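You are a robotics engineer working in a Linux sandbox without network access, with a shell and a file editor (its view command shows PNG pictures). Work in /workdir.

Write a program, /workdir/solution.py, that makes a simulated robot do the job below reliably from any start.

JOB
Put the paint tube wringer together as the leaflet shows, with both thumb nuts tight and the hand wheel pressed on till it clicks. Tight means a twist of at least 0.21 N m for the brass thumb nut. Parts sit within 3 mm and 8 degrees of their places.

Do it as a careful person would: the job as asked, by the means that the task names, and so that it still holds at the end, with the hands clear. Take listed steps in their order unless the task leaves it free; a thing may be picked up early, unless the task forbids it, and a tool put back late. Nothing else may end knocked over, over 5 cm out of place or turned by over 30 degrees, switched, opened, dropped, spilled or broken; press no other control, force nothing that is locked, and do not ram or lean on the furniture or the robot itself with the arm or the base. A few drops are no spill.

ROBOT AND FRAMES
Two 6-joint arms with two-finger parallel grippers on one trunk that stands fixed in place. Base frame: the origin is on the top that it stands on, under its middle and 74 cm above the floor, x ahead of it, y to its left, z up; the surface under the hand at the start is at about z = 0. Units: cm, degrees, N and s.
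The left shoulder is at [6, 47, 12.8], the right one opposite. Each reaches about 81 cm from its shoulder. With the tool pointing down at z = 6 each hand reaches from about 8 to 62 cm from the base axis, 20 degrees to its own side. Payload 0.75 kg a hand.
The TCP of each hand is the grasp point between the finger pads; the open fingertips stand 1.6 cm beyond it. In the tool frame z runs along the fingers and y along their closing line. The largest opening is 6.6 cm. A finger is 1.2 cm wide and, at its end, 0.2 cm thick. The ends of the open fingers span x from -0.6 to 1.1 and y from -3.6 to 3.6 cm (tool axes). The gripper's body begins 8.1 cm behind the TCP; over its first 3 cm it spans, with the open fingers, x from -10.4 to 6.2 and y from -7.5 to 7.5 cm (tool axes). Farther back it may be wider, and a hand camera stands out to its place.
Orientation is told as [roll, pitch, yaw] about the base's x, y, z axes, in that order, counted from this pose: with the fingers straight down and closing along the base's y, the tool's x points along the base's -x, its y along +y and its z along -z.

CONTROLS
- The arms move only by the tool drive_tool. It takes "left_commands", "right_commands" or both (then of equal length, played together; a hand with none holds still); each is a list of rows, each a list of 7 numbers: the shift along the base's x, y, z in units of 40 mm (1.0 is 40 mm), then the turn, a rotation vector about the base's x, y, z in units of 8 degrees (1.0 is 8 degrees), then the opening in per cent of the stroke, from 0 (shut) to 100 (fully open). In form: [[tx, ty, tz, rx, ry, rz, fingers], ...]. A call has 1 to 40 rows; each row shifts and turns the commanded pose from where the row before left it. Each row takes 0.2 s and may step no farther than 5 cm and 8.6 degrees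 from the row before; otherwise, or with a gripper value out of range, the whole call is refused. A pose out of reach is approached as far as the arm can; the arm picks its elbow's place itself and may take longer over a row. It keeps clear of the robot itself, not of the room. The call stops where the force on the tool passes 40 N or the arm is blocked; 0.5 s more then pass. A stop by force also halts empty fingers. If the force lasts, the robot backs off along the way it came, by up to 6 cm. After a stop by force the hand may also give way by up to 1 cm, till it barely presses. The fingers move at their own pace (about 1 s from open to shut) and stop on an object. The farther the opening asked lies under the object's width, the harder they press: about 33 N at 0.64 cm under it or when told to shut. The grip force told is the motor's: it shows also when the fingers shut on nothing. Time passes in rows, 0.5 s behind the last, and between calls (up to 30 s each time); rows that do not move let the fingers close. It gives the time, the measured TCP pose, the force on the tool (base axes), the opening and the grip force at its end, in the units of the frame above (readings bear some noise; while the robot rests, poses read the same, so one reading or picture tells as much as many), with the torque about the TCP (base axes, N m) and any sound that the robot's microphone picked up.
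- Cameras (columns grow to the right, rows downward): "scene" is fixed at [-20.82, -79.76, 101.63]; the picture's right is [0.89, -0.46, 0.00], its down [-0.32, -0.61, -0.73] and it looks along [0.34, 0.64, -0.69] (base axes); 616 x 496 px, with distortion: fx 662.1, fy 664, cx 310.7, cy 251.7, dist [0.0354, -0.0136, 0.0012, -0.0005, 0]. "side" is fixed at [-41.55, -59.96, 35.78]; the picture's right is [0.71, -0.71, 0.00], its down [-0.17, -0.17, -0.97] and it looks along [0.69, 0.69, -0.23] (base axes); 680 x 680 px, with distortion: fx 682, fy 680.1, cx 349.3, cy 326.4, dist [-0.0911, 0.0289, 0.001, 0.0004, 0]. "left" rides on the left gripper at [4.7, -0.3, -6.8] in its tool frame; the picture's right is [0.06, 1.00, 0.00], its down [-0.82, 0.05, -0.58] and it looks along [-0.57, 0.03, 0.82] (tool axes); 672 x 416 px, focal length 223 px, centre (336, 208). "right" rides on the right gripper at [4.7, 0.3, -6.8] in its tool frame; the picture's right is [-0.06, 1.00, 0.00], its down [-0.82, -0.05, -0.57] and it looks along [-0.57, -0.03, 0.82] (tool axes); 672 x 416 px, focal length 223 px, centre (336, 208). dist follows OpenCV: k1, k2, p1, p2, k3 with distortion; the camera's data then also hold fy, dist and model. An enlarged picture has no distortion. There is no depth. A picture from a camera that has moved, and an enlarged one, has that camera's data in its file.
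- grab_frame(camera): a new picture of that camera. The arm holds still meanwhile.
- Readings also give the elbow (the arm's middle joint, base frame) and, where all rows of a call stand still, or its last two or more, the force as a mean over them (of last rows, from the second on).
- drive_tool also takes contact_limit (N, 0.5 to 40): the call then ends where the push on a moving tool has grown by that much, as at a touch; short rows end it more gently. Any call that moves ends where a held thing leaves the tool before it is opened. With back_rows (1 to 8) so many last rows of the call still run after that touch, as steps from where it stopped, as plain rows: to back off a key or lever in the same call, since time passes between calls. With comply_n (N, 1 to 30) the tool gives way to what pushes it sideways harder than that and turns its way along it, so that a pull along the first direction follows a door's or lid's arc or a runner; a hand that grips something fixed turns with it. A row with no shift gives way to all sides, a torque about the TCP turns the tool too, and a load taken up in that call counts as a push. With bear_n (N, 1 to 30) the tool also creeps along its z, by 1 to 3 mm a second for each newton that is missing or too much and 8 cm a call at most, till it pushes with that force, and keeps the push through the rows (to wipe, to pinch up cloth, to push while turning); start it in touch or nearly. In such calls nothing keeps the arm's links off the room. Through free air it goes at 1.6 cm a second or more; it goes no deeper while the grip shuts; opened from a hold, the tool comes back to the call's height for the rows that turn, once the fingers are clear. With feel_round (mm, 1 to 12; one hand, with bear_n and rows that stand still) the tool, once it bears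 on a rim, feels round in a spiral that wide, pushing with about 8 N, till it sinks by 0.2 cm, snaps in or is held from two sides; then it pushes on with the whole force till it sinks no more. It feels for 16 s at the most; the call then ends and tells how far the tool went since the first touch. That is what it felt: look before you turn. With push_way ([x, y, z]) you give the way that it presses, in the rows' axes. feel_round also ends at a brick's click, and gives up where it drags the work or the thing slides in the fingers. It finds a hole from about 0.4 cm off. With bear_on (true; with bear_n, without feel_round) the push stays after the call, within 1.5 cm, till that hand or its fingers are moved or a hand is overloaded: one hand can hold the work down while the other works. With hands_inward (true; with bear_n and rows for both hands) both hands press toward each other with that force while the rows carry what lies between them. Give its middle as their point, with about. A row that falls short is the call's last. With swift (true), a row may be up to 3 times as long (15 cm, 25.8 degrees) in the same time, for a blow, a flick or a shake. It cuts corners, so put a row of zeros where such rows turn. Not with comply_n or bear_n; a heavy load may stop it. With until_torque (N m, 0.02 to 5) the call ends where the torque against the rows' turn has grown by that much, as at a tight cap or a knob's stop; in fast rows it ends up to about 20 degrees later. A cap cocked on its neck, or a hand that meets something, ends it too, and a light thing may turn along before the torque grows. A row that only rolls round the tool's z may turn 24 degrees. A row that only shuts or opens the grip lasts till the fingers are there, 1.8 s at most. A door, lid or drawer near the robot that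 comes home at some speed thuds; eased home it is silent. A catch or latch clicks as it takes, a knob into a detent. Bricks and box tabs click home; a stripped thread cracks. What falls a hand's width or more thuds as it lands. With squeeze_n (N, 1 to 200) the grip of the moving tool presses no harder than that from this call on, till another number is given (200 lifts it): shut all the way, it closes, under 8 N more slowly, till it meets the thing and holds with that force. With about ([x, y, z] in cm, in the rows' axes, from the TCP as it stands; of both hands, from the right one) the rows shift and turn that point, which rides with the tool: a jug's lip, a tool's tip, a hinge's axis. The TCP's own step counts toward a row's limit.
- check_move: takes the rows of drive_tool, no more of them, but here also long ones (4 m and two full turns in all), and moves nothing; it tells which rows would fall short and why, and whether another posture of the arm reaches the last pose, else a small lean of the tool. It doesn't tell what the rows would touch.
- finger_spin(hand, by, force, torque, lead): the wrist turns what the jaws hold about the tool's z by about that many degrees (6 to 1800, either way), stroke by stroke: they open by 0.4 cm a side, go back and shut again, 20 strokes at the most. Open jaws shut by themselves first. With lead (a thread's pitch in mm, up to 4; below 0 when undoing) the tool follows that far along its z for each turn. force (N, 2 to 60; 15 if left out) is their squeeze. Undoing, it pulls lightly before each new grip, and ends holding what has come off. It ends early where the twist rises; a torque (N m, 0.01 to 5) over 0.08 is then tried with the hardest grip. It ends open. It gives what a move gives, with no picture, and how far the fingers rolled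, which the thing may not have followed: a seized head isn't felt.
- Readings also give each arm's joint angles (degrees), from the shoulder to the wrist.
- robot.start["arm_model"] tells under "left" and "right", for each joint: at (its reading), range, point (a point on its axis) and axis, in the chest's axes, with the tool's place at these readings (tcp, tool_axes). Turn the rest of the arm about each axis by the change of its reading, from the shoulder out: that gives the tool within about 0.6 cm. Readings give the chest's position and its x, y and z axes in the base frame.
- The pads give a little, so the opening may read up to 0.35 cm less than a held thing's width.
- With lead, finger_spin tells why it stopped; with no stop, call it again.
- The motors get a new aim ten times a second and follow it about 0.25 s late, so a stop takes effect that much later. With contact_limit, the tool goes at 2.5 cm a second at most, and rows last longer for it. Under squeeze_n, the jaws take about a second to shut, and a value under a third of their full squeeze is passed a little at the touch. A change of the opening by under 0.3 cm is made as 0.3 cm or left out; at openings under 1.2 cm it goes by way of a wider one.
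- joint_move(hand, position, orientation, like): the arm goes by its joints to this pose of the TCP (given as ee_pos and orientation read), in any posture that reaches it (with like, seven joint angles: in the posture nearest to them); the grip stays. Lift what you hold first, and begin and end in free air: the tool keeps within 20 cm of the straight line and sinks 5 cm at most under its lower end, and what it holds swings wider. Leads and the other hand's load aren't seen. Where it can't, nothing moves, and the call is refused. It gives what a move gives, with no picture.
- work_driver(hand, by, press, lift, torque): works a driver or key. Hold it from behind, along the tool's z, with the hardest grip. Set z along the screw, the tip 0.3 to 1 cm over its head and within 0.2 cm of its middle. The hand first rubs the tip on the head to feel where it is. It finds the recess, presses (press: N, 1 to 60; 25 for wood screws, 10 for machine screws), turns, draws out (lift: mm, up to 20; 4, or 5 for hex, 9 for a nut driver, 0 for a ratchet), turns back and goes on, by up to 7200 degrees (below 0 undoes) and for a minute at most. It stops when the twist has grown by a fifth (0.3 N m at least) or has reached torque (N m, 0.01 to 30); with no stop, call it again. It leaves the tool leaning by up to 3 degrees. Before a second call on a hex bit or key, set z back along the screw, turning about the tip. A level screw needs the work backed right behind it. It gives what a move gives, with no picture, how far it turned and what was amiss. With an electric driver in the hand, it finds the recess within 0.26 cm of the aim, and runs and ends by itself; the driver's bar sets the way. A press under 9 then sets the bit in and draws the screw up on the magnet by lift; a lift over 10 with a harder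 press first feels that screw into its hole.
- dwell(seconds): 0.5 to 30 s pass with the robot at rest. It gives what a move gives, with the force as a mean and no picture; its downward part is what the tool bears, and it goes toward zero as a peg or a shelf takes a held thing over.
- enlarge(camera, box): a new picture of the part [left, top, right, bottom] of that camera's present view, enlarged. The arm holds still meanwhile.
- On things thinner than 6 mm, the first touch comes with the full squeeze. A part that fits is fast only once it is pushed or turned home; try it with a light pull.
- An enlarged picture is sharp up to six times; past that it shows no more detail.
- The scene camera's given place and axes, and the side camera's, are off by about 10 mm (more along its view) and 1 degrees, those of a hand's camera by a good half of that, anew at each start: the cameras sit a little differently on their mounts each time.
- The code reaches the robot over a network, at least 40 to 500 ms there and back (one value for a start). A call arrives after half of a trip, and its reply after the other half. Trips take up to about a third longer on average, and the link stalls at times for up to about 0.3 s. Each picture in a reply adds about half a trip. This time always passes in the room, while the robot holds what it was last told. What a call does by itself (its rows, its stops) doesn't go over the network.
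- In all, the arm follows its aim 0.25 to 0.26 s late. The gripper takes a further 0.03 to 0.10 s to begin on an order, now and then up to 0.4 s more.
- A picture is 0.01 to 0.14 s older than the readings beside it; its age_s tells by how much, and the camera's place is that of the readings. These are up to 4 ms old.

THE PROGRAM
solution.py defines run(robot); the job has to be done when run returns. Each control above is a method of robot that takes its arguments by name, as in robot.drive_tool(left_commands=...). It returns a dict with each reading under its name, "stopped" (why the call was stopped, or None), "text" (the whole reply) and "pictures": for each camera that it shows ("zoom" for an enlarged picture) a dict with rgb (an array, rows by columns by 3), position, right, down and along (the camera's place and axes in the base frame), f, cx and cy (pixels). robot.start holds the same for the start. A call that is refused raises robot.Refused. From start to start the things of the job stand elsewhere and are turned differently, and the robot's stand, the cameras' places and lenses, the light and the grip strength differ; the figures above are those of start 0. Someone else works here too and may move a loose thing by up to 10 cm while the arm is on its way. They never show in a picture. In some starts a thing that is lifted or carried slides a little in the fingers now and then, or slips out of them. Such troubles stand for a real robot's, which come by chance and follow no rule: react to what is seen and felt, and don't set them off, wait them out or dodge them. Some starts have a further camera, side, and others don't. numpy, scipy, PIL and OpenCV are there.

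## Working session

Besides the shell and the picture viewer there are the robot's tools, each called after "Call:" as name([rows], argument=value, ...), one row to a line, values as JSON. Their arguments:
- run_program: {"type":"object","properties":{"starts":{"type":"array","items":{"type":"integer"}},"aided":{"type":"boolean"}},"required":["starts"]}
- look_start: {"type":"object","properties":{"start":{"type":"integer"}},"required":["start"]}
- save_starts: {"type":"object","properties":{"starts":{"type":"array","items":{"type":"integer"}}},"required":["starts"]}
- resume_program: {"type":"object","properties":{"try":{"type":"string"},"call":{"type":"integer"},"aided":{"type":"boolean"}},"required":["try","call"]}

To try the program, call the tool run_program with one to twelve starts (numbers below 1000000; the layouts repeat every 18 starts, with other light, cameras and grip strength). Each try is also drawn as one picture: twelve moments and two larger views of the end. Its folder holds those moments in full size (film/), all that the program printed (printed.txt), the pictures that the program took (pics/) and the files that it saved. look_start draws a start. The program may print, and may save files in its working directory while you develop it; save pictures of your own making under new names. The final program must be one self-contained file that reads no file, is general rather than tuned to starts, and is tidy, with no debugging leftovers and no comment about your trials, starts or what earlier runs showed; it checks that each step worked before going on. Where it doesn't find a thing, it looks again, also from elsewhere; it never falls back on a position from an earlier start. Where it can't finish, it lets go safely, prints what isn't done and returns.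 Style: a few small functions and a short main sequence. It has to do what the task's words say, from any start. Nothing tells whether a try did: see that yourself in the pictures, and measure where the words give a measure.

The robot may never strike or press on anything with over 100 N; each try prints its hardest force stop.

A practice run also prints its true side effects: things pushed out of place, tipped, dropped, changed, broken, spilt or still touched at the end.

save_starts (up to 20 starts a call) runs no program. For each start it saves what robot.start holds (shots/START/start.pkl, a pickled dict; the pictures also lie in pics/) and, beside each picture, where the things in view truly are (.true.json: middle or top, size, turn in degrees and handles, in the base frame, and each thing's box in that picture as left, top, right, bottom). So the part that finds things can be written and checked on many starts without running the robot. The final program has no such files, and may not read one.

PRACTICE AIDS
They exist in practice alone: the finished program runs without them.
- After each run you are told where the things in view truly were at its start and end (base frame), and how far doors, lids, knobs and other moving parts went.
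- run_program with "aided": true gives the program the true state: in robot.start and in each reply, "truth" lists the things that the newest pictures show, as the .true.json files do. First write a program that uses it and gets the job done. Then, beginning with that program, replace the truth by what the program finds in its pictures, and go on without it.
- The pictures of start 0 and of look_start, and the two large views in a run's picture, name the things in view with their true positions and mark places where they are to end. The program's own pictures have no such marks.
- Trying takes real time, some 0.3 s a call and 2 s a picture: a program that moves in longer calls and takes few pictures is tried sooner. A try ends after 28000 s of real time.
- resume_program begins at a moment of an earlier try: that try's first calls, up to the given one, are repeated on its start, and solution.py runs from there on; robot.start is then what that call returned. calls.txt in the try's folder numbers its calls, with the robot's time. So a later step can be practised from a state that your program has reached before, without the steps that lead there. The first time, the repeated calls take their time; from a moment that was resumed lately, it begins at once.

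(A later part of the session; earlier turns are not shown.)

```bash
cd /workdir && cat src/h_fit.py src/m_main.py
```

```text
# ---------------------------------------------------------------- fitting the parts

TIGHT, AMPLE = 0.28, 0.36  # N m at the wrist: the 0.21 asked for plus the wrist's friction, and that with a reserve
FIRM = 20  # N: a push that is not far from sliding the frame


def goal(bench, hand, short=0.0):
    """The tool's pose with the held part this far short of its place."""
    home = bench.frame @ hand.part.place
    R = hand.part.kind.align(home[:3, :3] @ hand.grip.pose[:3, :3] @ hand.held[:3, :3], home[:3, :3])
    return pose(home[:3, 3] - short * way_in(bench, hand.part), R) @ inv(hand.held)


def shortfall(bench, part, T):
    """How far a part at pose T still has to go."""
    return (bench.frame @ part.place - T)[:3, 3] @ way_in(bench, part)


def line_up(bench, hand):
    """Brings the held part just short of where it meets the frame, and in line with its place."""
    kind = hand.part.kind
    if kind is PLATE:  # it hides the frame, which has to be seen from beside it
        hand.move(pose(-7 * bench.frame[:3, 0]) @ goal(bench, hand, kind.entry + 2.5), pace=2)
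        see_frame(bench, hand)
    for short in (2.5, 0.6):
        hand.move(goal(bench, hand, kind.entry + short), pace=1.2)
        see_held(bench, hand)
        if kind is not PLATE:
            see_frame(bench, hand)
    hand.nudge(apply(hand.held, kind.keys), apply(goal(bench, hand) @ hand.held, kind.keys), way_in(bench, hand.part), kind.play)


def creep_in(bench, hand):
    """Lets the held part creep toward its place till it gets no farther. Tells whether it is in."""
    part, left = hand.part, shortfall(bench, hand.part, hand.load)
    for _ in range(4):
        hand.bear(way_in(bench, part), left + 2, 5)
        before, left = left, shortfall(bench, part, hand.load)
        if left < part.kind.loose + 0.2 or before - left < 0.15:
            break
    if part.kind is NUT:  # on its stud it stands hardly lower than on top of it
        see_held(bench, hand)
        see_frame(bench, hand)
        if shortfall(bench, part, hand.load) < -0.25:
            raise Mishap('it slides down its stud, so it is the wrong way up')
    return part.fitted or shortfall(bench, part, hand.load) < part.kind.loose + 0.35


def feel_in(bench, hand):
    hand.bear(way_in(bench, hand.part), 0, 9, feel_round=4)
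    return creep_in(bench, hand)


def hold_down(bench, hand):
    """Sets the shut fingers on the bridge plate, and leaves them pressing there."""
    hand.opening = 0
    hand.travel(bench.frame @ pose([SLOT_X, 0, STUD_TOP + 2], downward(roll=-30)))
    hand.bear(-Z, 3, 12, bear_on=True)


def press_home(bench, hand):
    """Presses the wheel harder and harder till it clicks; before the frame would slide, the other hand holds that.
    If nothing is heard, a light pull tells whether the wheel is fast."""
    wheel, way = hand.part, way_in(bench, hand.part)
    for force in range(14, 27, 2):
        if force == FIRM and not wheel.fitted:
            hold_down(bench, bench.hands['left'])
        if wheel.fitted or hand.reply['stopped']:
            break
        hand.bear(way, 1.5, force)
    hand.bear(way, 2, 1)
    if not wheel.fitted:
        hand.bear(-way, 3, 6)
        wheel.fitted |= shortfall(bench, wheel, hand.load) < WHEEL.loose + 0.2
        hand.bear(-way, 2, 1)
    return wheel.fitted


def slide_in(bench, hand):
    """Puts the held part into its place. Where it sticks, it feels for the way in, or draws back and begins anew."""
    free = shortfall(bench, hand.part, hand.load) > hand.part.kind.entry
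    for _ in range(4):
        if free:
            line_up(bench, hand)
        if (creep_in(bench, hand) or feel_in(bench, hand)) and (hand.part.kind is not WHEEL or press_home(bench, hand)):
            return
        free = draw_out(bench, hand)
    raise Mishap('it will not go in')


def check(bench, hand, part, grip):
    """Looks whether the part shows in its place, from over this grip. One that has stuck on its way in is taken again."""
    see_frame(bench, hand, part)
    kind, home = part.kind, bench.frame @ part.place
    view = hand.look(home[:3, 3], kind.shape.radius + 1.5, bench.cover(part))
    guesses = [pose(-short * way_in(bench, part)) @ home for short in np.arange(0, kind.entry + 0.1, 0.3)]
    agrees, T = search(view, kind.shape, guesses, leeway(0.2, 3))
    part.fitted = agrees > 0.54 and shortfall(bench, part, T) < kind.loose + 0.3 and kind is not WHEEL
    if agrees > 0.54 and not part.fitted:
        grasp(bench, hand, part, grip, T)
    return part.fitted or hand.part is part


def fit_part(bench, hand):
    part, grip = hand.part, hand.grip
    slide_in(bench, hand)
    hand.let_go(min(grip.width + (3 * GAP if part.kind.loose else GAP), WIDEST))
    hand.move(backed(hand.tool, 6), pace=1.2)
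    if not (part.fitted or check(bench, hand, part, grip)):
        raise Mishap('it does not show in its place')


def reach_nut(bench, hand, nut):
    """Winds the wrist back and brings the open fingers down round a nut on its stud. Gives how high it stands."""
    hand.anchor()
    hand.roll(-160)
    hand.sense()
    down, seat = way_in(bench, nut), bench.frame @ nut.place
    view = hand.look(seat[:3, 3], 3, bench.cover(nut))
    agrees, T = search(view, NUT.shape, [pose(-short * down) @ seat for short in (0, 0.3, 0.6)], leeway((1.2, 1.2, 0.15), 1))
    if agrees < 0.45:
        raise Mishap('it does not show on its stud')
    high = shortfall(bench, nut, T)
    bench.frame = pose((T - seat)[:3, 3] + high * down) @ bench.frame  # the strokes shift the frame a little
    T = pose(T[:3, 3] + (high - FINGERTIP - 0.05) * down, onto(hand.tool[:3, 2], down) @ hand.tool[:3, :3]) @ pose(-0.25 * X)
    for _ in range(4):
        hand.move(T, pace=1.2)
        if (abs(inv(T) @ hand.tool)[:3, 3] < (0.25, 0.5, 0.25)).all():
            break
    return high


def draw_tight(hand):
    """Turns a nut on by small steps in the hardest grip, and gives the most that the torque came to."""
    hand.set_fingers(0)
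    most = 0.0
    for _ in range(10):
        most = max(most, hand.roll(np.degrees(hand.q[5]) + 3))
        if most > AMPLE:
            break
    return most


def tighten(bench, nut):
    """Runs a nut down its stud, stroke by stroke, then draws it tight."""
    hand, snug, torques = bench.hands[nut.hand], False, []
    for _ in range(20):
        high = reach_nut(bench, hand, nut)
        if snug and high < 0.3:
            torques.append(draw_tight(hand))
            nut.tight, snug = max(torques) > (AMPLE if len(torques) < 3 else TIGHT), torques[-1] > 0.18
        else:
            hand.set_fingers(0, squeeze=23)
            hand.roll(160, until_torque=0.12)
            snug = bool(hand.reply['stopped']) or high < 0
        hand.let_go(4.4)
        hand.move(backed(hand.tool, 3), pace=2)
        if nut.tight:
            return
    raise Mishap('it does not get tight')


# ---------------------------------------------------------------- after a mishap

def put_aside(bench, hand):
    """Lowers what the hand holds onto a free place till it touches, and leaves it there."""
    part, R = hand.part, onto(hand.tool[:3, 2], -Z) @ hand.tool[:3, :3]
    drop = min(part.kind.shape.radius, 4) + FINGERTIP + 1
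    places = free_spots(bench, part)
    spot = places[np.argmin([strain(hand, pose(p + 3 * Z, R), WIDEST, bench.obstacles(part)) + 0.05 * n for n, p in enumerate(places)])]
    visit(bench, hand, pose(spot + drop * Z, R))
    hand.bear(-Z, drop + 1, 3)
    hand.let_go(min(hand.width + 2 * GAP, WIDEST))
    hand.move(backed(hand.tool, STANDOFF), pace=2)
    inspect(bench, hand, part, spot, 3)


def free_hands(bench):
    """Gets both hands empty and up into free air. What sticks in the frame is left there."""
    for hand in bench.hands.values():
        if hand.part and not hand.part.fitted and draw_out(bench, hand):
            put_aside(bench, hand)
        hand.let_go(min(hand.width + GAP, WIDEST))
        hand.move(above(hand.tool), pace=2)
        hand.opening = WIDEST


def recover(bench, part):
    """Frees the hands. A part that has been lost from sight may be in its place after all."""
    free_hands(bench)
    hand = bench.hands[part.hand]
    fitting = [grip for grip in part.kind.grips if fitting_strain(bench, hand, part, grip) < np.inf]
    for grip in sorted(fitting, key=lambda grip: grip.cost)[:2 if part.pose is None else 0]:
        visit(bench, hand, backed(bench.frame @ part.place @ grip.pose, 7))
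        if check(bench, hand, part, grip):
            return


# ---------------------------------------------------------------- the job

def prepare(bench):
    calibrate(bench)
    find_leaflet(bench)
    survey(bench, bench.parts)


def advance(bench, part):
    """Takes the next step with a part: fetches it, fits it or tightens it."""
    hand = bench.hands[part.hand]
    if part.fitted:
        tighten(bench, part)
    elif hand.part:
        fit_part(bench, hand)
    else:
        fetch(bench, part)
        visit(bench, hand, goal(bench, hand, part.kind.entry + 4))


def assemble(bench, part):
    """Works at one part till it is done, and starts over after each mishap."""
    step = advance
    for _ in range(18):
        try:
            step(bench, part)
            step = advance
        except Mishap as mishap:
            print(f'{part.name}: {mishap}')
            step = recover if step is advance else advance
        if part.done:
            return
        if sum(hand.knocks for hand in bench.hands.values()) > 3:
            raise Mishap('the arms keep meeting something unseen')
    raise Mishap(f'the {part.name} could not be fitted')


def run(robot):
    bench = Bench(robot)
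    try:
        prepare(bench)
        for part in bench.parts:
            assemble(bench, part)
        print('The wringer is put together.')
    except Mishap as mishap:
        print(f'Stopped, as {mishap}. Not done:', ', '.join(part.name for part in bench.parts if not part.done))
    try:
        free_hands(bench)
        for hand in bench.hands.values():
            hand.travel(station(hand))
    except Mishap as mishap:
        print(f'The hands could not be withdrawn, as {mishap}.')
```

```bash
cd /workdir && cat src/c_shapes.py src/e_cal.py
```

```text
# ---------------------------------------------------------------- the wringer's shapes (cm)

BOARD_TOP, BASE_TOP, SLOT_FLOOR, POST_TOP, STUD_TOP = 0.6, 2.0, 5.2, 10.5, 12.3
SLOT_X, POST_Y, STUD_X, DOWEL_X = 1.95, 4.5, 1.5, -3.45


def frame_shape(*more):
    """Its origin lies on the table, under the middle of its base."""
    rounding = [(0.38 * (1 - np.cos(a)), BASE_TOP - 0.38 * (1 - np.sin(a))) for a in np.radians(np.arange(0, 91, 22.5))] + [(0, BOARD_TOP)]
    bodies = [np.vstack([box((i - 6.42, 6.42 - i), (i - 7.51, 7.51 - i), (z - 1e-4,)) for i, z in rounding])]
    for s in (1, -1):
        y = s * POST_Y
        bodies.append(box((SLOT_X - 0.645, SLOT_X + 0.645), (y - 0.495, y + 0.495), (BASE_TOP, SLOT_FLOOR)))
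        for e in (1, -1):
            bodies.append(np.vstack([box(SLOT_X + e * np.array([0.645, 2.19]), (y - 0.495, y + 0.495), (BASE_TOP, POST_TOP - 0.23)),
                                     box(SLOT_X + e * np.array([0.83, 2.19]), (y - 0.41, y + 0.41), (POST_TOP,))]))
        bodies.append(lathe([(POST_TOP, 0.29), (STUD_TOP - 0.13, 0.29), (STUD_TOP - 0.01, 0.2)], (SLOT_X - s * STUD_X, y), 24))
        bodies.append(lathe([(BASE_TOP, 0.39), (3.07, 0.39), (3.38, 0.28)], (DOWEL_X, s * 1.6), 24))
    shape = Shape([*bodies, *more], 0.15)
    shape.keep(shape.points[:, 2] > BASE_TOP - 0.39)
    return shape


@functools.cache
def fingers_shape(width):
    """Both fingers at this opening, in the tool's axes. Only their ends have edges that are worth comparing."""
    def section(s, x, y, z):
        return box(x, s * (width / 2 + np.array(y)), (z,))
    ends = [np.vstack([section(s, (-0.145, 0.855), (0, 0.144), 1.6), section(s, (-1.8, 1.76), (0.46, 2.21), -3)]) for s in (1, -1)]
    roots = [np.vstack([section(s, (-1.5, 1.7), (0.35, 1.9), -2), section(s, (-2.6, 3), (0.2, 4), -6.5)]) for s in (1, -1)]
    shape = Shape(ends, 0.1, plain=roots)
    shape.keep(shape.points[:, 2] > -1.6)
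    return shape


def block_shape():
    """The flanges run along x."""
    body = np.vstack([box((-0.6, 0.6), (-0.565, 0.565), (-0.6, 0.6)), box((-0.5, 0.5), (-0.565, 0.565), (-0.7, 0.7))])
    flange = np.vstack([box((-1.05, 1.05), (0.565,), (-0.35, 0.35)), box((-1.05, 1.05), (0.645, 0.875), (-0.43, 0.43))])
    return Shape([body, flange, -flange], 0.05)


def nut_shape():
    bodies = [lathe([(-0.7, 0.99), (-0.3, 0.99)]), lathe([(-0.3, 1.32), (-0.2, 1.385), (0.6, 1.385), (0.7, 1.33)])]
    return Shape(bodies, 0.06, holes=[((0, 0, 0.7), 0.32, 1), ((0, 0, -0.7), 0.41, -1)])


def wheel_shape():
    bodies, a = [lathe([(-1.5, 1.0), (0.2, 1.0)])], np.radians(np.r_[-15:16:5, 165:196:5])
    for b in a + np.arange(6)[:, None] * np.pi / 6:
        r = 2.32 + 0.074 * np.cos(12 * a)
        bodies.append(np.vstack([np.c_[(r - i) * np.cos(b), (r - i) * np.sin(b), 0 * b + z] for z, i in ((0.1, 0.19), (0.3, 0), (1.3, 0), (1.5, 0.19))]))
    return Shape(bodies, 0.08)


def roller_shape(stub):
    """It lies along y, the stub toward -y."""
    bodies = [lathe([(-3.3, 1.08), (-3.21, 1.24), (3.21, 1.24), (3.3, 1.08)]), lathe([(-3.9, 0.78), (3.9, 0.78)]), lathe([(-5.6, 0.6), (5.6, 0.6)])]
    bodies += stub * [lathe([(5.6, 0.39), (7.15, 0.39), (7.28, 0.3)])]
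    return Shape([b @ turn(X, 90).T for b in bodies], 0.1)


def plate_shape():
    return Shape([box((-2.3, 2.3), (-5.7, 5.7), (-0.4, 0.4))], 0.1, holes=[((-s * STUD_X, s * POST_Y, 0.4 * u), 0.375, u) for s in (1, -1) for u in (1, -1)])


def bed_shape():
    return Shape([box((-1.7, 1.7), (-2.8, 2.8), (-2.4, 2.4))], 0.1, holes=[((0, y, -2.4), 0.45, -1) for y in (-1.6, 1.6)])


def leaflet_shape():
    """The printed face of the easel; its origin lies on the table, under the ridge."""
    return Shape([np.vstack([box((-9.65, -9.5), (-21, 21), (0,)), box((0, 0.15), (-21, 21), (26.5,))])], 0.5)


FRAME, LEAFLET = frame_shape(), leaflet_shape()
BRIDGED_FRAME = frame_shape(plate_shape().corners + [SLOT_X, 0, POST_TOP + 0.4])


# ---------------------------------------------------------------- the parts

FINGERTIP, WIDEST = 1.6, 6.6
Grip = collections.namedtuple('Grip', 'pose width cost final')


def grips(across, width, depths, leans, final=(), middle=0 * Z):
    """Tool poses in a part's axes. The fingers close across one axis, lean about it, and reach some depth past the middle.
    With the final leans, the best first, the part can be fitted."""
    found = []
    for y, lean, depth in itertools.product((across, -across), leans, depths):
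        z = turn(across, lean) @ -Z
        cost = depths.index(depth) + (abs(lean - final[0]) / 15 if lean in final else 0)
        found.append(Grip(pose(middle + (depth - FINGERTIP) * z, np.c_[np.cross(y, z), y, z]), width, cost, lean in final))
    return found


def spins(axis, count):
    return [turn(axis, 360 * k / count) for k in range(count)]


@dataclasses.dataclass(eq=False)
class Kind:
    shape: Shape
    twins: list  # turns that leave it looking the same
    rests: list  # how it can lie on a flat top, the right way up first
    leans: list  # how else it may be found lying
    grips: list
    keys: list  # its points that first meet the frame
    entry: float  # how far short of its place they meet it
    play: float  # how closely they have to be lined up
    axis: np.ndarray = None  # set if its turn about this axis doesn't matter
    loose: float = 0.0  # how far short of its place it stays till it is screwed or pressed home
    cradle: float = 0.0  # how far its cradles hold it off the board
    plain: float = 0.0  # how much better a picture has to agree with it, as any corner looks somewhat like it

    def height(self, R):
        return -(self.shape.corners @ R[2]).min()

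    def headings(self, lies):
        """The given ways of lying at all headings that look different."""
        found = []
        for R in [H @ L for L in lies for H in spins(Z, 48 if self.shape.radius > 4 else 24)]:
            if not found or np.einsum('fij,tij->ft', found, R @ np.array(self.twins)).max() < 2.999:
                found.append(R)
        return found

    def align(self, R, to):
        """Orientation R, turned as little as will make the part look as it does at orientation to."""
        to = max((to @ S for S in self.twins), key=lambda W: (W * R).sum())
        return to if self.axis is None else onto(R @ self.axis, to @ self.axis) @ R


UPRIGHT, ROUND, HALF = np.eye(3), range(-165, 181, 15), range(-75, 91, 15)
FLIPS = [UPRIGHT, turn(Z, 180), turn(X, 180), turn(Y, 180)]
ROLLER = dict(rests=[UPRIGHT], leans=[], grips=grips(X, 2.48, [0.9, 0.6], range(-30, 31, 10), (0, -10, 10)),
              keys=[(0, -POST_Y, -0.6), (0, POST_Y, -0.6)], play=0.1, axis=Y, cradle=0.55)
BRASS_ROLLER = Kind(roller_shape(True), [UPRIGHT], entry=5.3, **ROLLER)
STEEL_ROLLER = Kind(roller_shape(False), spins(Z, 2), entry=2.7, **ROLLER)
BLOCK = dict(shape=block_shape(), twins=FLIPS, rests=[UPRIGHT, turn(X, 90), turn(Y, 90)], leans=[turn(X, 28), turn(Y, 28)],
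             grips=grips(Y, 1.75, [0.4, 0.15], HALF, (0, -15, 15, -30, 30)) + grips(X, 2.1, [0.4, 0.15], HALF),
             keys=[(-1, 0, -0.7), (1, 0, -0.7)], play=0.1)
SPACER_BLOCK, PRESSURE_BLOCK = Kind(entry=4.1, **BLOCK), Kind(entry=1.5, **BLOCK)
PLATE = Kind(plate_shape(), spins(Z, 2), [UPRIGHT, turn(X, 90), turn(X, 180)], [turn(Y, a) for a in (25, 50, 70, 110, 130, 155)] + [turn(X, 20), turn(X, 160)],
             grips(X, 4.6, [0.9, 0.4, 0.1], ROUND, (0, -15, 15)) + grips(X, 4.6, [-0.2], range(-135, 136, 90)),
             keys=[(-STUD_X, POST_Y, -0.4), (STUD_X, -POST_Y, -0.4)], entry=1.8, play=0.05, cradle=0.8, plain=0.08)
NUT = Kind(nut_shape(), spins(Z, 24), [UPRIGHT, turn(X, 90), turn(X, 180)], [turn(X, 20), turn(X, 52)],
           grips(X, 2.77, [0.55, 0.3], ROUND, (0,), 0.2 * Z) + grips(X, 2.77, [0.55], (-135, 135), (), -0.25 * Z),
           keys=[(0, 0, -0.7)], entry=1.0, play=0.035, axis=Z, loose=0.45)
BED = Kind(bed_shape(), spins(Z, 2), [UPRIGHT, turn(X, 90), turn(Y, 90), turn(X, 180)], [turn(axis, a) for axis in (X, Y) for a in (25, 65, 115, 155)],
           grips(Y, 5.6, [0], [-15], (-15,), 0.9 * Z) + grips(Y, 5.6, [0, -0.7], ROUND) + grips(X, 3.4, [0, -0.7], ROUND),
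           keys=[(0, -1.6, -2.4), (0, 1.6, -2.4)], entry=1.4, play=0.05, plain=0.17)
WHEEL = Kind(wheel_shape(), spins(Z, 12), [UPRIGHT, turn(X, 90) @ turn(Z, -15), turn(X, 180)],
             [turn(X, tilt) @ turn(Z, roll) for tilt, roll in ((53, 0), (53, 15), (90, -5), (90, 5))],
             [g._replace(pose=pose(R=turn(Z, 15)) @ g.pose, final=g.final and g.pose[2, 0] > 0) for g in  # the camera has to see its face
              grips(X, 4.7, [0.5], ROUND, (-45,), 0.8 * Z) + grips(X, 4.7, [0.6], (-135, 135), (), 0.45 * Z)],
             keys=[(0, 0, -1.5)], entry=1.6, play=0.04, axis=Z, loose=0.45)


@dataclasses.dataclass(eq=False)
class Part:
    name: str
    kind: Kind
    place: np.ndarray  # where it belongs, in the frame's axes
    tint: tuple = ((0.9, 0.85), (1.6, 9))  # the least and the most of red over green, and of green over blue
    hand: str = 'left'  # which hand fits it
    pose: np.ndarray = None  # where it was last seen lying
    fitted: bool = False  # it has been seen in its place, or has clicked into it
    tight: bool = False
    tries: tuple = ()  # the tool poses from which it has been approached since it was last taken

    @property
    def done(self):
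        return self.fitted and (self.tight or self.kind is not NUT)

    def tried(self, T):
        """How often it has been approached in vain with the tool near pose T."""
        return sum(np.linalg.norm((T - P)[:3, 3]) < 2 and (T[:3, :3] * P[:3, :3]).sum() > 2.85 for P in self.tries)

    def looks_right(self, view, T):
        """Whether most of the part would be in view at T, and its colour shows there."""
        points = apply(T, 0.7 * self.kind.shape.points[::5])
        seen = view.shows(points)
        if seen.mean() < 0.55:
            return False
        colour = sample(view.tone, view.project(points[seen])[None])[0].mean(0)
        return (colour[:2] / colour[1:] > self.tint[0]).all() and (colour[:2] / colour[1:] < self.tint[1]).all()


def leaflet_steps():
    """The parts in the leaflet's order."""
    def in_slot(height, y=0.0):
        return pose([SLOT_X, y, SLOT_FLOOR + height])
    sides = (-POST_Y, POST_Y)
    return [Part('brass roller', BRASS_ROLLER, in_slot(0.6), ((0.9, 1.11), (1.6, 9))),
            *[Part('white spacer block', SPACER_BLOCK, in_slot(1.9, y), ((0.9, 0.85), (1.22, 9))) for y in sides],
            Part('steel roller', STEEL_ROLLER, in_slot(3.2), ((0.9, 0.85), (1.22, 1.11))),
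            *[Part('red pressure block', PRESSURE_BLOCK, in_slot(4.5, y), ((1.22, 0.85), (9, 9))) for y in sides],
            Part('bridge plate', PLATE, pose([SLOT_X, 0, POST_TOP + 0.4])),
            *[Part('thumb nut', NUT, pose([SLOT_X - np.sign(y) * STUD_X, y, POST_TOP + 1.5])) for y in sides],
            Part('tube bed', BED, pose([DOWEL_X, 0, BASE_TOP + 2.4])),
            Part('hand wheel', WHEEL, in_slot(0.6, -7.2) @ pose(R=turn(X, 90) @ turn(Z, -15)), hand='right')]


# ---------------------------------------------------------------- the bench

@functools.cache
def hand_points(opening):
    """Points over the hand's skin in the tool's axes, and how much room each should have."""
    def skin(x, y, z, step):
        return box(*[np.linspace(a, b, int((b - a) / step) + 2) for a, b in (x, y, z)])
    depth = np.array([0, 0.4, 0.9, 1.6, 2.4, 3.4, 4.6, 6, 7.5])
    sections = [box(np.array([-1, 0, 1]) * min(0.6 + 0.32 * d, 2.6), s * (opening / 2 + np.array([0.08 * d, 0.2 + 0.44 * d])), (FINGERTIP - d,))
                for d in depth for s in (1, -1)]
    body = np.vstack([skin((-2.6, 2.6), (-7.5, 7.5), (-10.3, -7.6), 1.5), skin((3, 6.2), (-1, 1), (-8.6, -6.7), 1.5),
                      skin((-11, -4), (-2.6, 2.6), (-13.7, -9.6), 2), skin((-3.5, 3.5), (-3.5, 3.5), (-23, -11), 4)])
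    return np.vstack(sections + [body]), np.r_[np.repeat(0.25 + 0.12 * depth, 12), np.full(len(body), 2.0)]


class Bench:
    """The robot's hands and what is known of the things before them."""

    def __init__(self, robot):
        self.hands = {'left': Hand(robot, self.listen, 'left', 1), 'right': Hand(robot, self.listen, 'right', -1)}
        self.parts, self.frame, self.leaflet = leaflet_steps(), None, None
        self.looks = 0  # wide looks over the table since a part was last taken

    def listen(self, sounds):
        """Notes the wheel's click. It may come late, during any call of either hand."""
        held = self.hands['right'].part
        if held and held.kind is WHEEL and re.search('snap|click', sounds):
            held.fitted = True

    def known(self, but=None):
        return [(p, self.frame @ p.place if p.fitted else p.pose) for p in self.parts if p is not but and (p.fitted or p.pose is not None)]

    def cover(self, but=None):
        return [(p.kind.shape, T) for p, T in self.known(but)] + [(FRAME, self.frame), (LEAFLET, self.leaflet)]

    def floor(self, point):
        """The height of the flat top under a point."""
        x, y, _ = apply(inv(self.frame), point)
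        return BASE_TOP if abs(x) < 6.4 and abs(y) < 7.5 else BOARD_TOP if abs(x - 4) < 12 and abs(y) < 31 else 0.0

    def lying(self, kind, point, R):
        return pose([point[0], point[1], self.floor(point) + kind.height(R)], R)

    def sunk(self, part, T):
        """How deep a part at pose T would reach into the table, the board or the frame's base."""
        into, half = self.obstacles(part)
        return -distances(apply(T, part.kind.shape.corners), (into[:3], half[:3])).min()

    def obstacles(self, but=None):
        """Boxes, as the poses of their middles and half their sizes. The table, the board and the frame's base come first."""
        F = self.frame
        boxes = [(pose(-5 * Z), (200, 200, 5)), (F @ pose([4, 0, BOARD_TOP - 5]), (12, 31, 5)),
                 (F, (6.5, 7.5, BASE_TOP)), (F @ pose([DOWEL_X, 0, 0]), (0.4, 2, 3.4)), (F @ pose([10, -24, 0]), (0.6, 0.6, 2.6)),
                 *[(F @ pose([SLOT_X, y, 0]), (2.2, 0.6, STUD_TOP)) for y in (-POST_Y, POST_Y)],
                 (self.leaflet @ pose([-4.6, 0, 13.2], turn(Y, 20)), (0.5, 21.5, 14.5)),
                 *[(pose(R=turn(Z, a)), (4.9, 2.9, 5.5)) for a in (0, 60, 120)], (pose([-1, 0, 0]), (4, 3.3, 40)),
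                 *[(pose(hand.shoulder), (8, 8, 13)) for hand in self.hands.values()],
                 *[(T, abs(p.kind.shape.corners).max(0)) for p, T in self.known(but)]]
        return np.array([inv(T) for T, _ in boxes]), np.array([half for _, half in boxes])


def distances(points, obstacles):
    """How far each point is from the nearest of the obstacles."""
    into, half = obstacles
    outside = abs(points @ into[:, :3, :3].transpose(0, 2, 1) + into[:, None, :3, 3]) - half[:, None]
    return (np.linalg.norm(outside.clip(0), axis=2) + outside.max(2).clip(max=0)).min(0)


# ---------------------------------------------------------------- getting to know the robot

def station(hand, y=32, x=26):
    return pose([x, y * hand.side, 31], downward(-90 * hand.side))


def find_fingers(view, shape, tool):
    """The pose at which the dark fingers really show, given the pose at which they should."""
    image, fits = np.log(view.smooth(1.4).mean(2)), []
    shifts = np.mgrid[-90:91:2, -90:91:2].reshape(2, -1).T
    for stretch in np.arange(-0.3, 0.3, 0.012):
        T = pose(stretch * (tool[:3, 3] - view.eye)) @ tool
        index = shown(view, shape, T)
        index = index[shape.facing(apply(inv(T), view.eye))[1][index] & (shape.points[index, 2] > 0.2)]
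        uv, across, _ = trace(view, shape, T, index)
        outward = view.project(apply(T, (shape.points + 0.01 * (shape.n1 + shape.n2))[index])) - uv
        across *= 3 * np.sign((outward * across).sum(1, keepdims=True))
        score = (sample(image, uv + across + shifts[:, None]) - sample(image, uv - across + shifts[:, None])).clip(-0.3, 0.3).mean(1)
        depth = (T[:3, 3] - view.eye) @ view.camera[:3, 2] + 1
        T = pose(view.camera[:3, :2] @ shifts[score.argmax()] * depth / view.f) @ T
        fits.append(fit(view, shape, T, leeway(1, 0.4), (10, 6, 4, 3), tool))
    return best(fits)


def learn_mount(hand):
    """Sees where the camera sits, by the fingers in its picture."""
    for y, least in ((32, 0.74), (24, 0.7), (38, 0.6)):
        hand.travel(station(hand, y))
        view = hand.look(apply(hand.tool, Z), 4.2)
        view.cover = []
        agrees, T = find_fingers(view, fingers_shape(round(hand.width, 2)), hand.tool)
        if agrees > least:
            hand.mount = inv(T) @ view.camera
            return
    raise Mishap(f'the {hand.name} camera does not show the fingers clearly')


def find_frame(bench):
    hand = bench.hands['left']
    for y in (32, 18, 4, 40):
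        hand.travel(station(hand, y))
        view = hand.look(apply(hand.tool, [-20, 0, 31]), 22)
        guesses = [pose([x, y - d, 0], R) for x in range(12, 45, 8) for d in range(4, 45, 8) for R in spins(Z, 36)]
        agrees, T = search(view, FRAME, guesses, leeway((5.5, 5.5, 1.5), (3, 3, 8)), keep=10)
        if agrees > 0.5:
            bench.frame = pose([*T[:2, 3], 0], onto(T[:3, 2], Z) @ T[:3, :3])
            return
    raise Mishap('the frame is not to be seen')


def learn_joints(bench, sightings):
    """Finds the joints' offsets and the frame's pose from (hand, its joints, its tool's pose in the frame's axes)."""
    def take(v):
        bench.frame = pose([v[0], v[1], 0], about(2, v[2]))
        bench.hands['left'].offsets, bench.hands['right'].offsets = v[3:9], v[9:]
        misses = [twist(inv(hand.at(q)) @ bench.frame @ T) / np.repeat([0.1, 0.004], 3) for hand, q, T in sightings]
        return np.concatenate([*misses, v[3:] / 0.03])
    take(least_squares(take, np.r_[bench.frame[:2, 3], rotvec(bench.frame[:3, :3])[2], np.zeros(12)], loss='soft_l1', f_scale=2).x)


def calibrate(bench):
    """Looks at the frame from several sides with each hand, and so learns how the joints' readings are off."""
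    for hand in bench.hands.values():
        learn_mount(hand)
    find_frame(bench)
    sightings = []
    for hand, yaws in zip(bench.hands.values(), [(-90, -10, 60, -150, -50, 25), (90, 20, 140, 55, 115)]):
        seen = len(sightings)
        for yaw in yaws:
            aside = turn(Z, yaw) @ [-3, 0, 0] if hand.side > 0 else [-4, -11, 0]
            hand.travel(pose(bench.frame[:3, 3] + aside + [0, 0, CRUISE], downward(yaw)))
            view = hand.look(apply(bench.frame, 3 * Z), 12)
            guesses = [bench.frame @ pose(z * Z, turn(Z, a)) for a in range(-8, 9, 4) for z in (-1.5, 0, 1.5)]
            agrees, T = search(view, FRAME, guesses, leeway((4, 4, 1.5), 4))
            if agrees > 0.62:
                sightings.append((hand, hand.q, inv(T) @ hand.tool))
                learn_joints(bench, sightings)
            if len(sightings) - seen == (4 if hand.side > 0 else 3):
                break
        if len(sightings) - seen < 2:
            raise Mishap(f'the {hand.name} camera does not show the frame clearly')
        hand.travel(station(hand))


def find_leaflet(bench):
    """Finds the leaflet's easel, to keep clear of it. Unseen, it is taken to stand right behind the board."""
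    hand = bench.hands['right']
    for y in (-6, -14):
        hand.travel(pose([22, y, 24], downward()))
        view = hand.look(apply(hand.tool, Z), 99)
        guesses = [bench.frame @ pose([x, d, 0], turn(Z, a)) for x in range(26, 39, 3) for d in range(-18, 13, 5) for a in range(-12, 13, 4)]
        agrees, bench.leaflet = search(view, LEAFLET, guesses, leeway((2.5, 3, 0.3), (0.5, 0.5, 3)))
        if agrees > 0.45:
            return
    bench.leaflet = bench.frame @ pose([27, -5, 0])
```

```bash
cd /workdir && cat src/f_see.py src/z_dev.py dev/mk.py dev/lg.sh dev/ed.py
```

```text
# ---------------------------------------------------------------- finding the parts

FLAT, LEANING = leeway((1, 1, 0.35), (1.5, 1.5, 10)), leeway((1, 1, 0.4), 14)


def widened(doubt, distance):
    return doubt + np.diag([distance ** 2, distance ** 2, 0, 0, 0, 0])


def ways_to_lie(bench, kind, points, lies):
    return [pose(lift * Z) @ bench.lying(kind, p, R) for R in kind.headings(lies) for p in points for lift in {0, kind.cradle}]


def could_lie(bench, view, part, T):
    """Whether what shows at T could be the part, and is not inside something else."""
    into, half = bench.obstacles(part)
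    return distances(T[None, :3, 3], (into[2:], half[2:]))[0] > 0.3 and bench.sunk(part, T) < 0.9 and part.looks_right(view, T)


def spots(bench, view, part, lies):
    """Places where a wide view seems to show the part, the likeliest first."""
    kind, bare = part.kind, copy.copy(view)
    bare.cover = []
    grid = np.vstack([box(range(1, 56, 7), range(-42, 43, 7), (1,)), apply(bench.frame, box((-3.5, 3.5), (-4, 4), (1,)))])
    ranked, _ = rank(bare, kind.shape, ways_to_lie(bench, kind, grid[bare.shows(grid)], lies), widened(FLAT, 4))
    chosen, allowed = [], functools.partial(could_lie, bench, view, part)
    for _, T in ranked[:300]:
        if len(chosen) < 8 and all(np.linalg.norm(T[:3, 3] - C[:3, 3]) > 2 for C in chosen) and allowed(T):
            chosen.append(T)
    near = box((0, -0.5, 0.5), (0, -0.5, 0.5), (0,))
    fits = [search(view, kind.shape, [pose(shift) @ T for shift in near], FLAT, 3, allowed) for T in chosen]
    return [T[:3, 3] for agrees, T in sorted(fits, key=lambda r: -r[0]) if agrees > 0.35][:3]


def inspect(bench, hand, part, spot, reach=1.2, least=0.46):
    """Looks closely at a spot. If the part lies there, however it may be turned, its pose is noted."""
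    kind, before = part.kind, [] if part.pose is None else [part.pose]
    view = hand.look(spot, kind.shape.radius + reach, bench.cover(part))
    allowed = functools.partial(could_lie, bench, view, part)
    agrees = 0.0
    for lies, doubt, margin in ((kind.rests, FLAT, 0), (kind.rests[:1] + kind.leans, LEANING, 0.03)):
        guesses = [ways_to_lie(bench, kind, [spot], [lie]) for lie in lies] + [before] * len(before)
        found = best(search(view, kind.shape, poses, widened(doubt, reach), 4, allowed) for poses in guesses)
        if found[0] > agrees + margin:
            agrees, part.pose = found
        if agrees > 0.75:
            break
    if agrees < least + kind.plain:
        part.pose = None
    return part.pose is not None


def survey(bench, parts):
    """Looks over the table, from more and more places, till these parts are found."""
    left, right = bench.hands.values()
    first = [(left, 32, 26), (right, 14, 26), (right, 30, 30), (left, 14, 22)]
    again = [(hand, y, x) for y, x in ((22, 38), (20, 18), (6, 30), (36, 22)) for hand in (right, left)]
    for _ in first + again:
        missing = sorted((part for part in parts if part.pose is None), key=lambda part: -part.kind.shape.radius)
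        if not missing:
            return
        n, bench.looks = bench.looks, bench.looks + 1
        hand, y, x = (first + again)[n % len(first + again)]
        visit(bench, hand, station(hand, y, x))
        view = hand.look(apply(hand.tool, [-6, 0, 31]), 18)
        for part in missing:
            view.cover[1:] = bench.cover(part)
            lies = part.kind.rests[:1 if n < len(first) else None] + part.kind.leans[:1]
            any(inspect(bench, hand, part, spot, least=0.58 - 0.008 * min(n, 12)) for spot in spots(bench, view, part, lies))


def see_held(bench, hand):
    """Sees how the part sits in the fingers, and gives how far that is from where it was thought to be."""
    kind, tool, before = hand.part.kind, hand.tool, hand.held
    view = hand.look(apply(tool, before[:3, 3]), kind.shape.radius + 0.6, bench.cover())
    doubt = leeway((0.5, 0.15, 0.5), (2, 8, 2 if kind.axis is None else 6), tool[:3, :3])
    for sizes in ([0], [0, -1, 1], [0, -1, 1, -2, 2, -3, 3]):
        guesses = [tool @ pose(before[:3, 3] + [0, 0, 0.3 * z], turn(Y, 10 * a) @ before[:3, :3]) for z in sizes for a in sizes]
        agrees, T = search(view, kind.shape, guesses, doubt * (1 + max(sizes)))
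        if agrees > 0.58:
            break
    if agrees < 0.4:
        raise Mishap('it does not show in the fingers')
    hand.held = inv(tool) @ T
    return np.linalg.norm(apply(hand.held, kind.keys) - apply(before, kind.keys), axis=1).max()


def see_frame(bench, hand, newest=None):
    """Sees where the frame stands from this hand, with the plate on it or without. The newest part may be in it already."""
    cover = [(p.kind.shape, T) for p, T in bench.known() if not p.fitted] + ([(hand.part.kind.shape, hand.load)] if hand.part else [])
    inside = [(p.kind.shape, p.place) for p in bench.parts if (p.fitted or p is newest) and p.kind is not PLATE]
    shapes = FRAME.holding(inside), BRIDGED_FRAME.holding(inside)
    for radius, shifts, yaws, doubt in ((9 if hand.side > 0 else 13, [0], (0, -4, 4), leeway((0.8, 0.8, 0.3), (1, 1, 3))),
                                        (20, (0, -6, 6), range(-30, 31, 5), leeway((4, 4, 0.3), (1, 1, 4)))):
        view = hand.look(apply(bench.frame, [SLOT_X, 0, 6]), radius, cover)
        guesses = [bench.frame @ pose(shift, turn(Z, yaw)) for shift in box(shifts, shifts, [0]) for yaw in yaws]
        least = 0.6 * len(shown(view, shapes[0], bench.frame))
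        agrees, T = best(search(view, shape, guesses, doubt, allowed=lambda T: len(shown(view, shapes[0], T)) > least) for shape in shapes)
        if agrees > 0.48:
            bench.frame = T
            return
    raise Mishap('the frame does not show where it stood')


# ================================================================ development wrapper
import json, os, pickle, sys, time, traceback
np.set_printoptions(precision=2, suppress=True, linewidth=250)
CFG = json.load(open('/workdir/dev/cfg.json'))
FIRM = CFG.get('firm', FIRM)
DEV = dict(calls=0, clock=0.0, depth=0, pic=0, truth=[], bench=None, t0=time.time())
os.makedirs('ov', exist_ok=True)
LOGF = open('log.txt', 'w', buffering=1)


def log(*a):
    print(f"{DEV['calls']:4d} {DEV['clock']:6.1f} " + ' ' * DEV['depth'] + ' '.join(str(x) for x in a), file=LOGF)


class Spy:
    def __init__(self, robot):
        self._r, self.start, self.Refused = robot, robot.start, robot.Refused

    def __getattr__(self, name):
        def call(**k):
            r = getattr(self._r, name)(**k)
            DEV['calls'] += 1
            if time.time() - DEV['t0'] > CFG.get('real', 1e9):
                raise Halt
            DEV['clock'] = r.get('clock', DEV['clock'])
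            if r.get('truth'):
                DEV['truth'] = r['truth']
            if r.get('heard'):
                log('HEARD', name, r['heard'])
            if name != 'enlarge':
                h = k.get('hand') or ('left' if 'left_commands' in k else 'right')
                rows = k.get(h + '_commands', [])
                opts = {a: b for a, b in k.items() if not a.endswith('_commands')}
                said = [l for l in r['text'].split('\n') if not l.startswith(('left', 'right', 'chest', 'clock', 'truth'))]
                log('.', name[:6], h[0], len(rows), opts or '', np.array(r[h + '_ee_pos']), 'w', r[h + '_width'], 'F', np.array(r[h + '_contact_force']), 'tq', r[h + '_ft_torque'], r['stopped'] or '', ' | '.join(said)[:400])
            return r
        return call


def _draw(view, shape, T, text):
    im = np.ascontiguousarray(view.rgb[..., ::-1]).copy()
    for u in view.project(apply(T, shape.points[shown(view, shape, T, most=500)])):
        cv2.circle(im, (int(round(u[0] * 8)), int(round(u[1] * 8))), 6, (255, 0, 255), -1, cv2.LINE_AA, 3)
    cv2.putText(im, text, (4, 22), 0, 0.7, (0, 255, 255), 2)
    DEV['pic'] += 1
    cv2.imwrite(f"ov/{DEV['calls']:04d}_{DEV['pic']:03d}.jpg", im, [1, 88])


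def _name(shape):
    for n, k in list(globals().items()):
        if isinstance(k, Shape) and k.points is shape.points or isinstance(k, Kind) and k.shape is shape:
            return n.split('_')[-1] if 'BLOCK' in n else n.split('_')[0]
    return '?'


def _near(T, name):
    key = dict(BLOCK='block', BRASS='brass roller', STEEL='steel roller').get(name, name.lower())
    tr = DEV['truth']
    tr = tr.get('things', []) if isinstance(tr, dict) else tr
    c = [t for t in tr if key in t['name'] and 'centre' in t]
    if not c:
        return ''
    t = min(c, key=lambda t: np.linalg.norm(np.array(t['centre']) - T[:3, 3]))
    return f"true {t['centre']} yaw {t.get('yaw')} tilt {t.get('tilt')}"


_search = search
def search(view, shape, guesses, doubt, keep=6, allowed=lambda T: True):
    a, T = _search(view, shape, guesses, doubt, keep, allowed)
    if keep in (3, 4):
        DEV.setdefault('cands', []).append((a, T, view))
        return a, T
    n = _name(shape)
    log('see', n, f'{a:.2f}', T[:3, 3], 'rot', np.degrees(rotvec(T[:3, :3])).round(1), _near(T, n), f"#{DEV['pic'] + 1}")
    _draw(view, shape, T, f"{DEV['calls']} {n} {a:.2f}")
    return a, T


def _show(x):
    if isinstance(x, Hand): return x.name
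    if isinstance(x, Part): return x.name
    if type(x).__name__ == 'Bench': return ''
    if isinstance(x, Grip): return f'grip(w{x.width} z{x.pose[:3, 2]} p{x.pose[:3, 3]} {x.final})'
    if isinstance(x, np.ndarray) and x.shape == (4, 4): return f'{x[:3, 3]}'
    if isinstance(x, (tuple, list)): return '(' + ','.join(_show(y) for y in x[:11]) + ')'
    if isinstance(x, float): return f'{x:.2f}'
    return str(x)


def _wrap(name):
    f = globals()[name]
    def g(*a, **k):
        log('>', name, *[_show(x) for x in a])
        DEV['depth'] += 1
        t = time.process_time()
        try:
            r = f(*a, **k)
        except Mishap as e:
            DEV['depth'] -= 1
            log('!', name, e)
            raise
        DEV['depth'] -= 1
        if r is not None or time.process_time() - t > 2:
            log('<', name, _show(r), f'cpu {time.process_time() - t:.1f}')
        return r
    globals()[name] = g


for _n in CFG['trace'].split():
    if _n in globals():
        _wrap(_n)

_nudge = Hand.nudge
def _nudged(self, points, goals, way, play):
    flat = np.eye(3) - np.outer(way, way)
    before, n = (goals - apply(self.tool, points)) @ flat, DEV['calls']
    _nudge(self, points, goals, way, play)
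    log('nudge', before.ravel(), '->', ((goals - apply(self.tool, points)) @ flat).ravel(), DEV['calls'] - n, 'calls')
Hand.nudge = _nudged

DRIVES = []
_drive = Hand.drive
def _driven(self, aims, **options):
    q0, s0 = self.q, self.slack
    try:
        _drive(self, aims, **options)
    finally:
        r = self.reply
        DRIVES.append(dict(call=DEV['calls'], hand=self.name, q0=q0, s0=s0, aims=np.array(aims), q=self.q, s=self.slack, F=r[self.name + '_contact_force'], tq=r[self.name + '_ft_torque'], mean=r.get(self.name + '_mean force'), part=self.part and self.part.name))
Hand.drive = _driven

VIEWS = []
_inspect = inspect
def inspect(bench, hand, part, spot, *a, **k):
    DEV['cands'] = []
    ok = _inspect(bench, hand, part, spot, *a, **k)
    c = DEV['cands']
    a, T, view = next((x for x in c if x[1] is part.pose), best(c))
    n = _name(part.kind.shape)
    log('see', n, f'{a:.2f}', T[:3, 3], 'rot', np.degrees(rotvec(T[:3, :3])).round(1), _near(T, n), f"#{DEV['pic'] + 1}", 'up', T[2, :3].round(2), 'OK' if ok else 'no', np.array([x[0] for x in c]))
    _draw(view, part.kind.shape, T, f"{DEV['calls']} {n} {a:.2f}")
    return ok

_bear = Hand.bear
def _borne(self, way, distance, force, **k):
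    def off():
        if self.part is None:
            return self.tool[:3, 3]
        b = DEV['bench']
        P = self.tool @ self.held
        return (P - b.frame @ self.part.place)[:3, 3], np.degrees(rotvec(P[:3, :3] @ self.part.kind.align(P[:3, :3], (b.frame @ self.part.place)[:3, :3]).T)).round(1)
    a = off()
    _bear(self, way, distance, force, **k)
    log('bear', force, k or '', *a, '->', *off(), 'F', self.reply.get(self.name + '_mean force'), (self.reply['stopped'] or '')[30:90], 'HEARD', self.reply.get('heard', ''))
Hand.bear = _borne

_roll = Hand.roll
def _rolled(self, to, **k):
    t = _roll(self, to, **k)
    log('roll', round(to), '->', round(np.degrees(self.q[5])), f'tq {t:.2f} w {self.width}', 'stop' * bool(self.reply['stopped']), [(t['centre'], t.get('yaw')) for t in DEV['truth'] if 'nut' in t['name'] and t['centre'][2] > 5 or 'frame' in t['name']])
    return t
Hand.roll = _rolled

_KINDS = [BRASS_ROLLER, STEEL_ROLLER, SPACER_BLOCK, PRESSURE_BLOCK, PLATE, NUT, BED, WHEEL]
def checkpoint(bench, tag):
    hands = {n: {k: (bench.parts.index(v) if isinstance(v, Part) else tuple(v) if isinstance(v, Grip) else v) for k, v in vars(h).items() if k not in ('robot', 'reply', 'listen')} for n, h in bench.hands.items()}
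    state = dict(hands=hands, parts=[{k: v for k, v in vars(p).items() if k not in ('kind', 'place', 'tint', 'hand')} for p in bench.parts], bench={k: v for k, v in vars(bench).items() if k not in ('hands', 'parts', 'robot')})
    pickle.dump(state, open(f"ck_{DEV['calls']}.pkl", 'wb'))
    log('CHECKPOINT', tag, 'real', round(time.time() - DEV['t0']), 'cpu', round(time.process_time()))


def restore(robot, path):
    state = pickle.load(open(path, 'rb'))
    DEV['calls'] = int(path.split('_')[-1][:-4])
    bench = Bench.__new__(Bench)
    vars(bench).update(dict(looks=0), **state['bench'])
    bench.parts, bench.hands = leaflet_steps(), {}
    for p, s in zip(bench.parts, state['parts']):
        vars(p).update(s)
        p.tight = s.get('tight', s.get('fast', p.fitted))
    for n, s in state['hands'].items():
        h = bench.hands[n] = Hand.__new__(Hand)
        vars(h).update(s, robot=robot, reply=robot.start, listen=bench.listen)
        vars(h).setdefault('order', np.eye(3)); vars(h).setdefault('knocks', 0)
        h.part = None if h.part is None else bench.parts[h.part]
        h.grip = h.grip and Grip(*h.grip)
    return bench


class Halt(BaseException):
    pass


_assemble, _advance, _recover, _run = assemble, advance, recover, run
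def assemble(bench, part):
    DEV['bench'] = bench
    if not part.done:
        _assemble(bench, part)


def advance(bench, part):
    holding = bool(bench.hands[part.hand].part)
    checkpoint(bench, ('on stud ' if part.fitted else 'holding ' if holding else 'before ') + part.name)
    if bench.parts.index(part) >= CFG.get('stop', 99) or holding and bench.parts.index(part) >= CFG.get('hold', 99):
        raise Halt
    _advance(bench, part)


def recover(bench, part):
    checkpoint(bench, 'mishap ' + part.name)
    DEV['mishaps'] = DEV.get('mishaps', 0) + 1
    if DEV['mishaps'] > CFG.get('mishaps', 99):
        raise Halt
    _recover(bench, part)


def run(robot):
    global Bench, prepare
    robot = Spy(robot)
    try:
        if CFG.get('resume'):
            bench = DEV['bench'] = restore(robot, CFG['resume'])
            if CFG.get('script'):
                exec(open(CFG['script']).read(), dict(globals(), bench=bench, robot=robot))
            Bench, prepare = (lambda robot: bench), (lambda bench: None)
        elif CFG.get('script'):
            bench = DEV['bench'] = Bench(robot)
            prepare(bench)
            exec(open(CFG['script']).read(), dict(globals(), bench=bench, robot=robot))
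        _run(robot)
    except Halt:
        pass
    except Exception:
        log(traceback.format_exc())
        print(traceback.format_exc()[-400:])
    pickle.dump((DRIVES, VIEWS), open('data.pkl', 'wb'))
    log('END real', round(time.time() - DEV['t0']))
import sys,json,glob
cfg=dict(trace='calibrate learn_mount find_frame find_leaflet survey inspect see_held see_frame plan approach grasp set_down fetch slide_in creep_in check reach_nut tighten press_home recover put_aside rake way_to_rake')
for a in sys.argv[1:]:
    k,v=a.split('=',1)
    if k=='resume': v='/workdir/runs/'+v
    if k=='script': v='/workdir/dev/'+v
    cfg[k]=int(v) if v.isdigit() else v
json.dump(cfg,open('/workdir/dev/cfg.json','w'))
src=''.join(open(f).read() for f in sorted(glob.glob('/workdir/src/[a-z]_*.py')))
src=src.replace("json.load(open('/workdir/dev/cfg.json'))",repr(cfg))
compile(src,'solution','exec'); open('/workdir/solution.py','w').write(src)
#!/bin/bash
# lg.sh run from to [all]
awk -v a=${2:-0} -v b=${3:-99999} '$1>=a && $1<=b' /workdir/runs/$1/log.txt | if [ -z "$4" ]; then grep -v '^ *[0-9]* *[0-9.]* *\. drive' | grep -v '> see_\|> plan\|> approach\|< inspect\|> survey\|> line_up\|< approach\|< take\|< fetch'; else cat; fi | sed 's/  */ /g' | cut -c1-220
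def sub(f,a,b):
    f='/workdir/src/'+f; s=open(f).read(); assert s.count(a)==1,(f,a,s.count(a)); open(f,'w').write(s.replace(a,b))
def swap(f,first,after,new):
    """Replaces from the text `first` up to the text `after`."""
    f='/workdir/src/'+f; s=open(f).read(); i=s.index(first); j=s.index(after,i+1) if after else len(s); open(f,'w').write(s[:i]+new+s[j:])
```

```bash
cd /workdir && ls runs/047 && dev/lg.sh 047/99 70 100 all | head -80
```

```text
ls: cannot access 'runs/047': No such file or directory
```

```bash
cd /workdir && ls runs | tail -5; ls runs/047* | head -30
```

```text
047_start115
047_start116
047_start122
047_start92
047_start99
runs/047_start100:
calls.txt
ck_110.pkl
ck_122.pkl
ck_149.pkl
ck_160.pkl
ck_170.pkl
ck_182.pkl
ck_191.pkl
ck_204.pkl
ck_231.pkl
ck_242.pkl
ck_251.pkl
ck_269.pkl
ck_278.pkl
ck_298.pkl
ck_305.pkl
ck_382.pkl
ck_410.pkl
ck_427.pkl
ck_491.pkl
ck_518.pkl
ck_531.pkl
ck_543.pkl
ck_59.pkl
ck_68.pkl
ck_80.pkl
ck_84.pkl
ck_88.pkl
data.pkl
```

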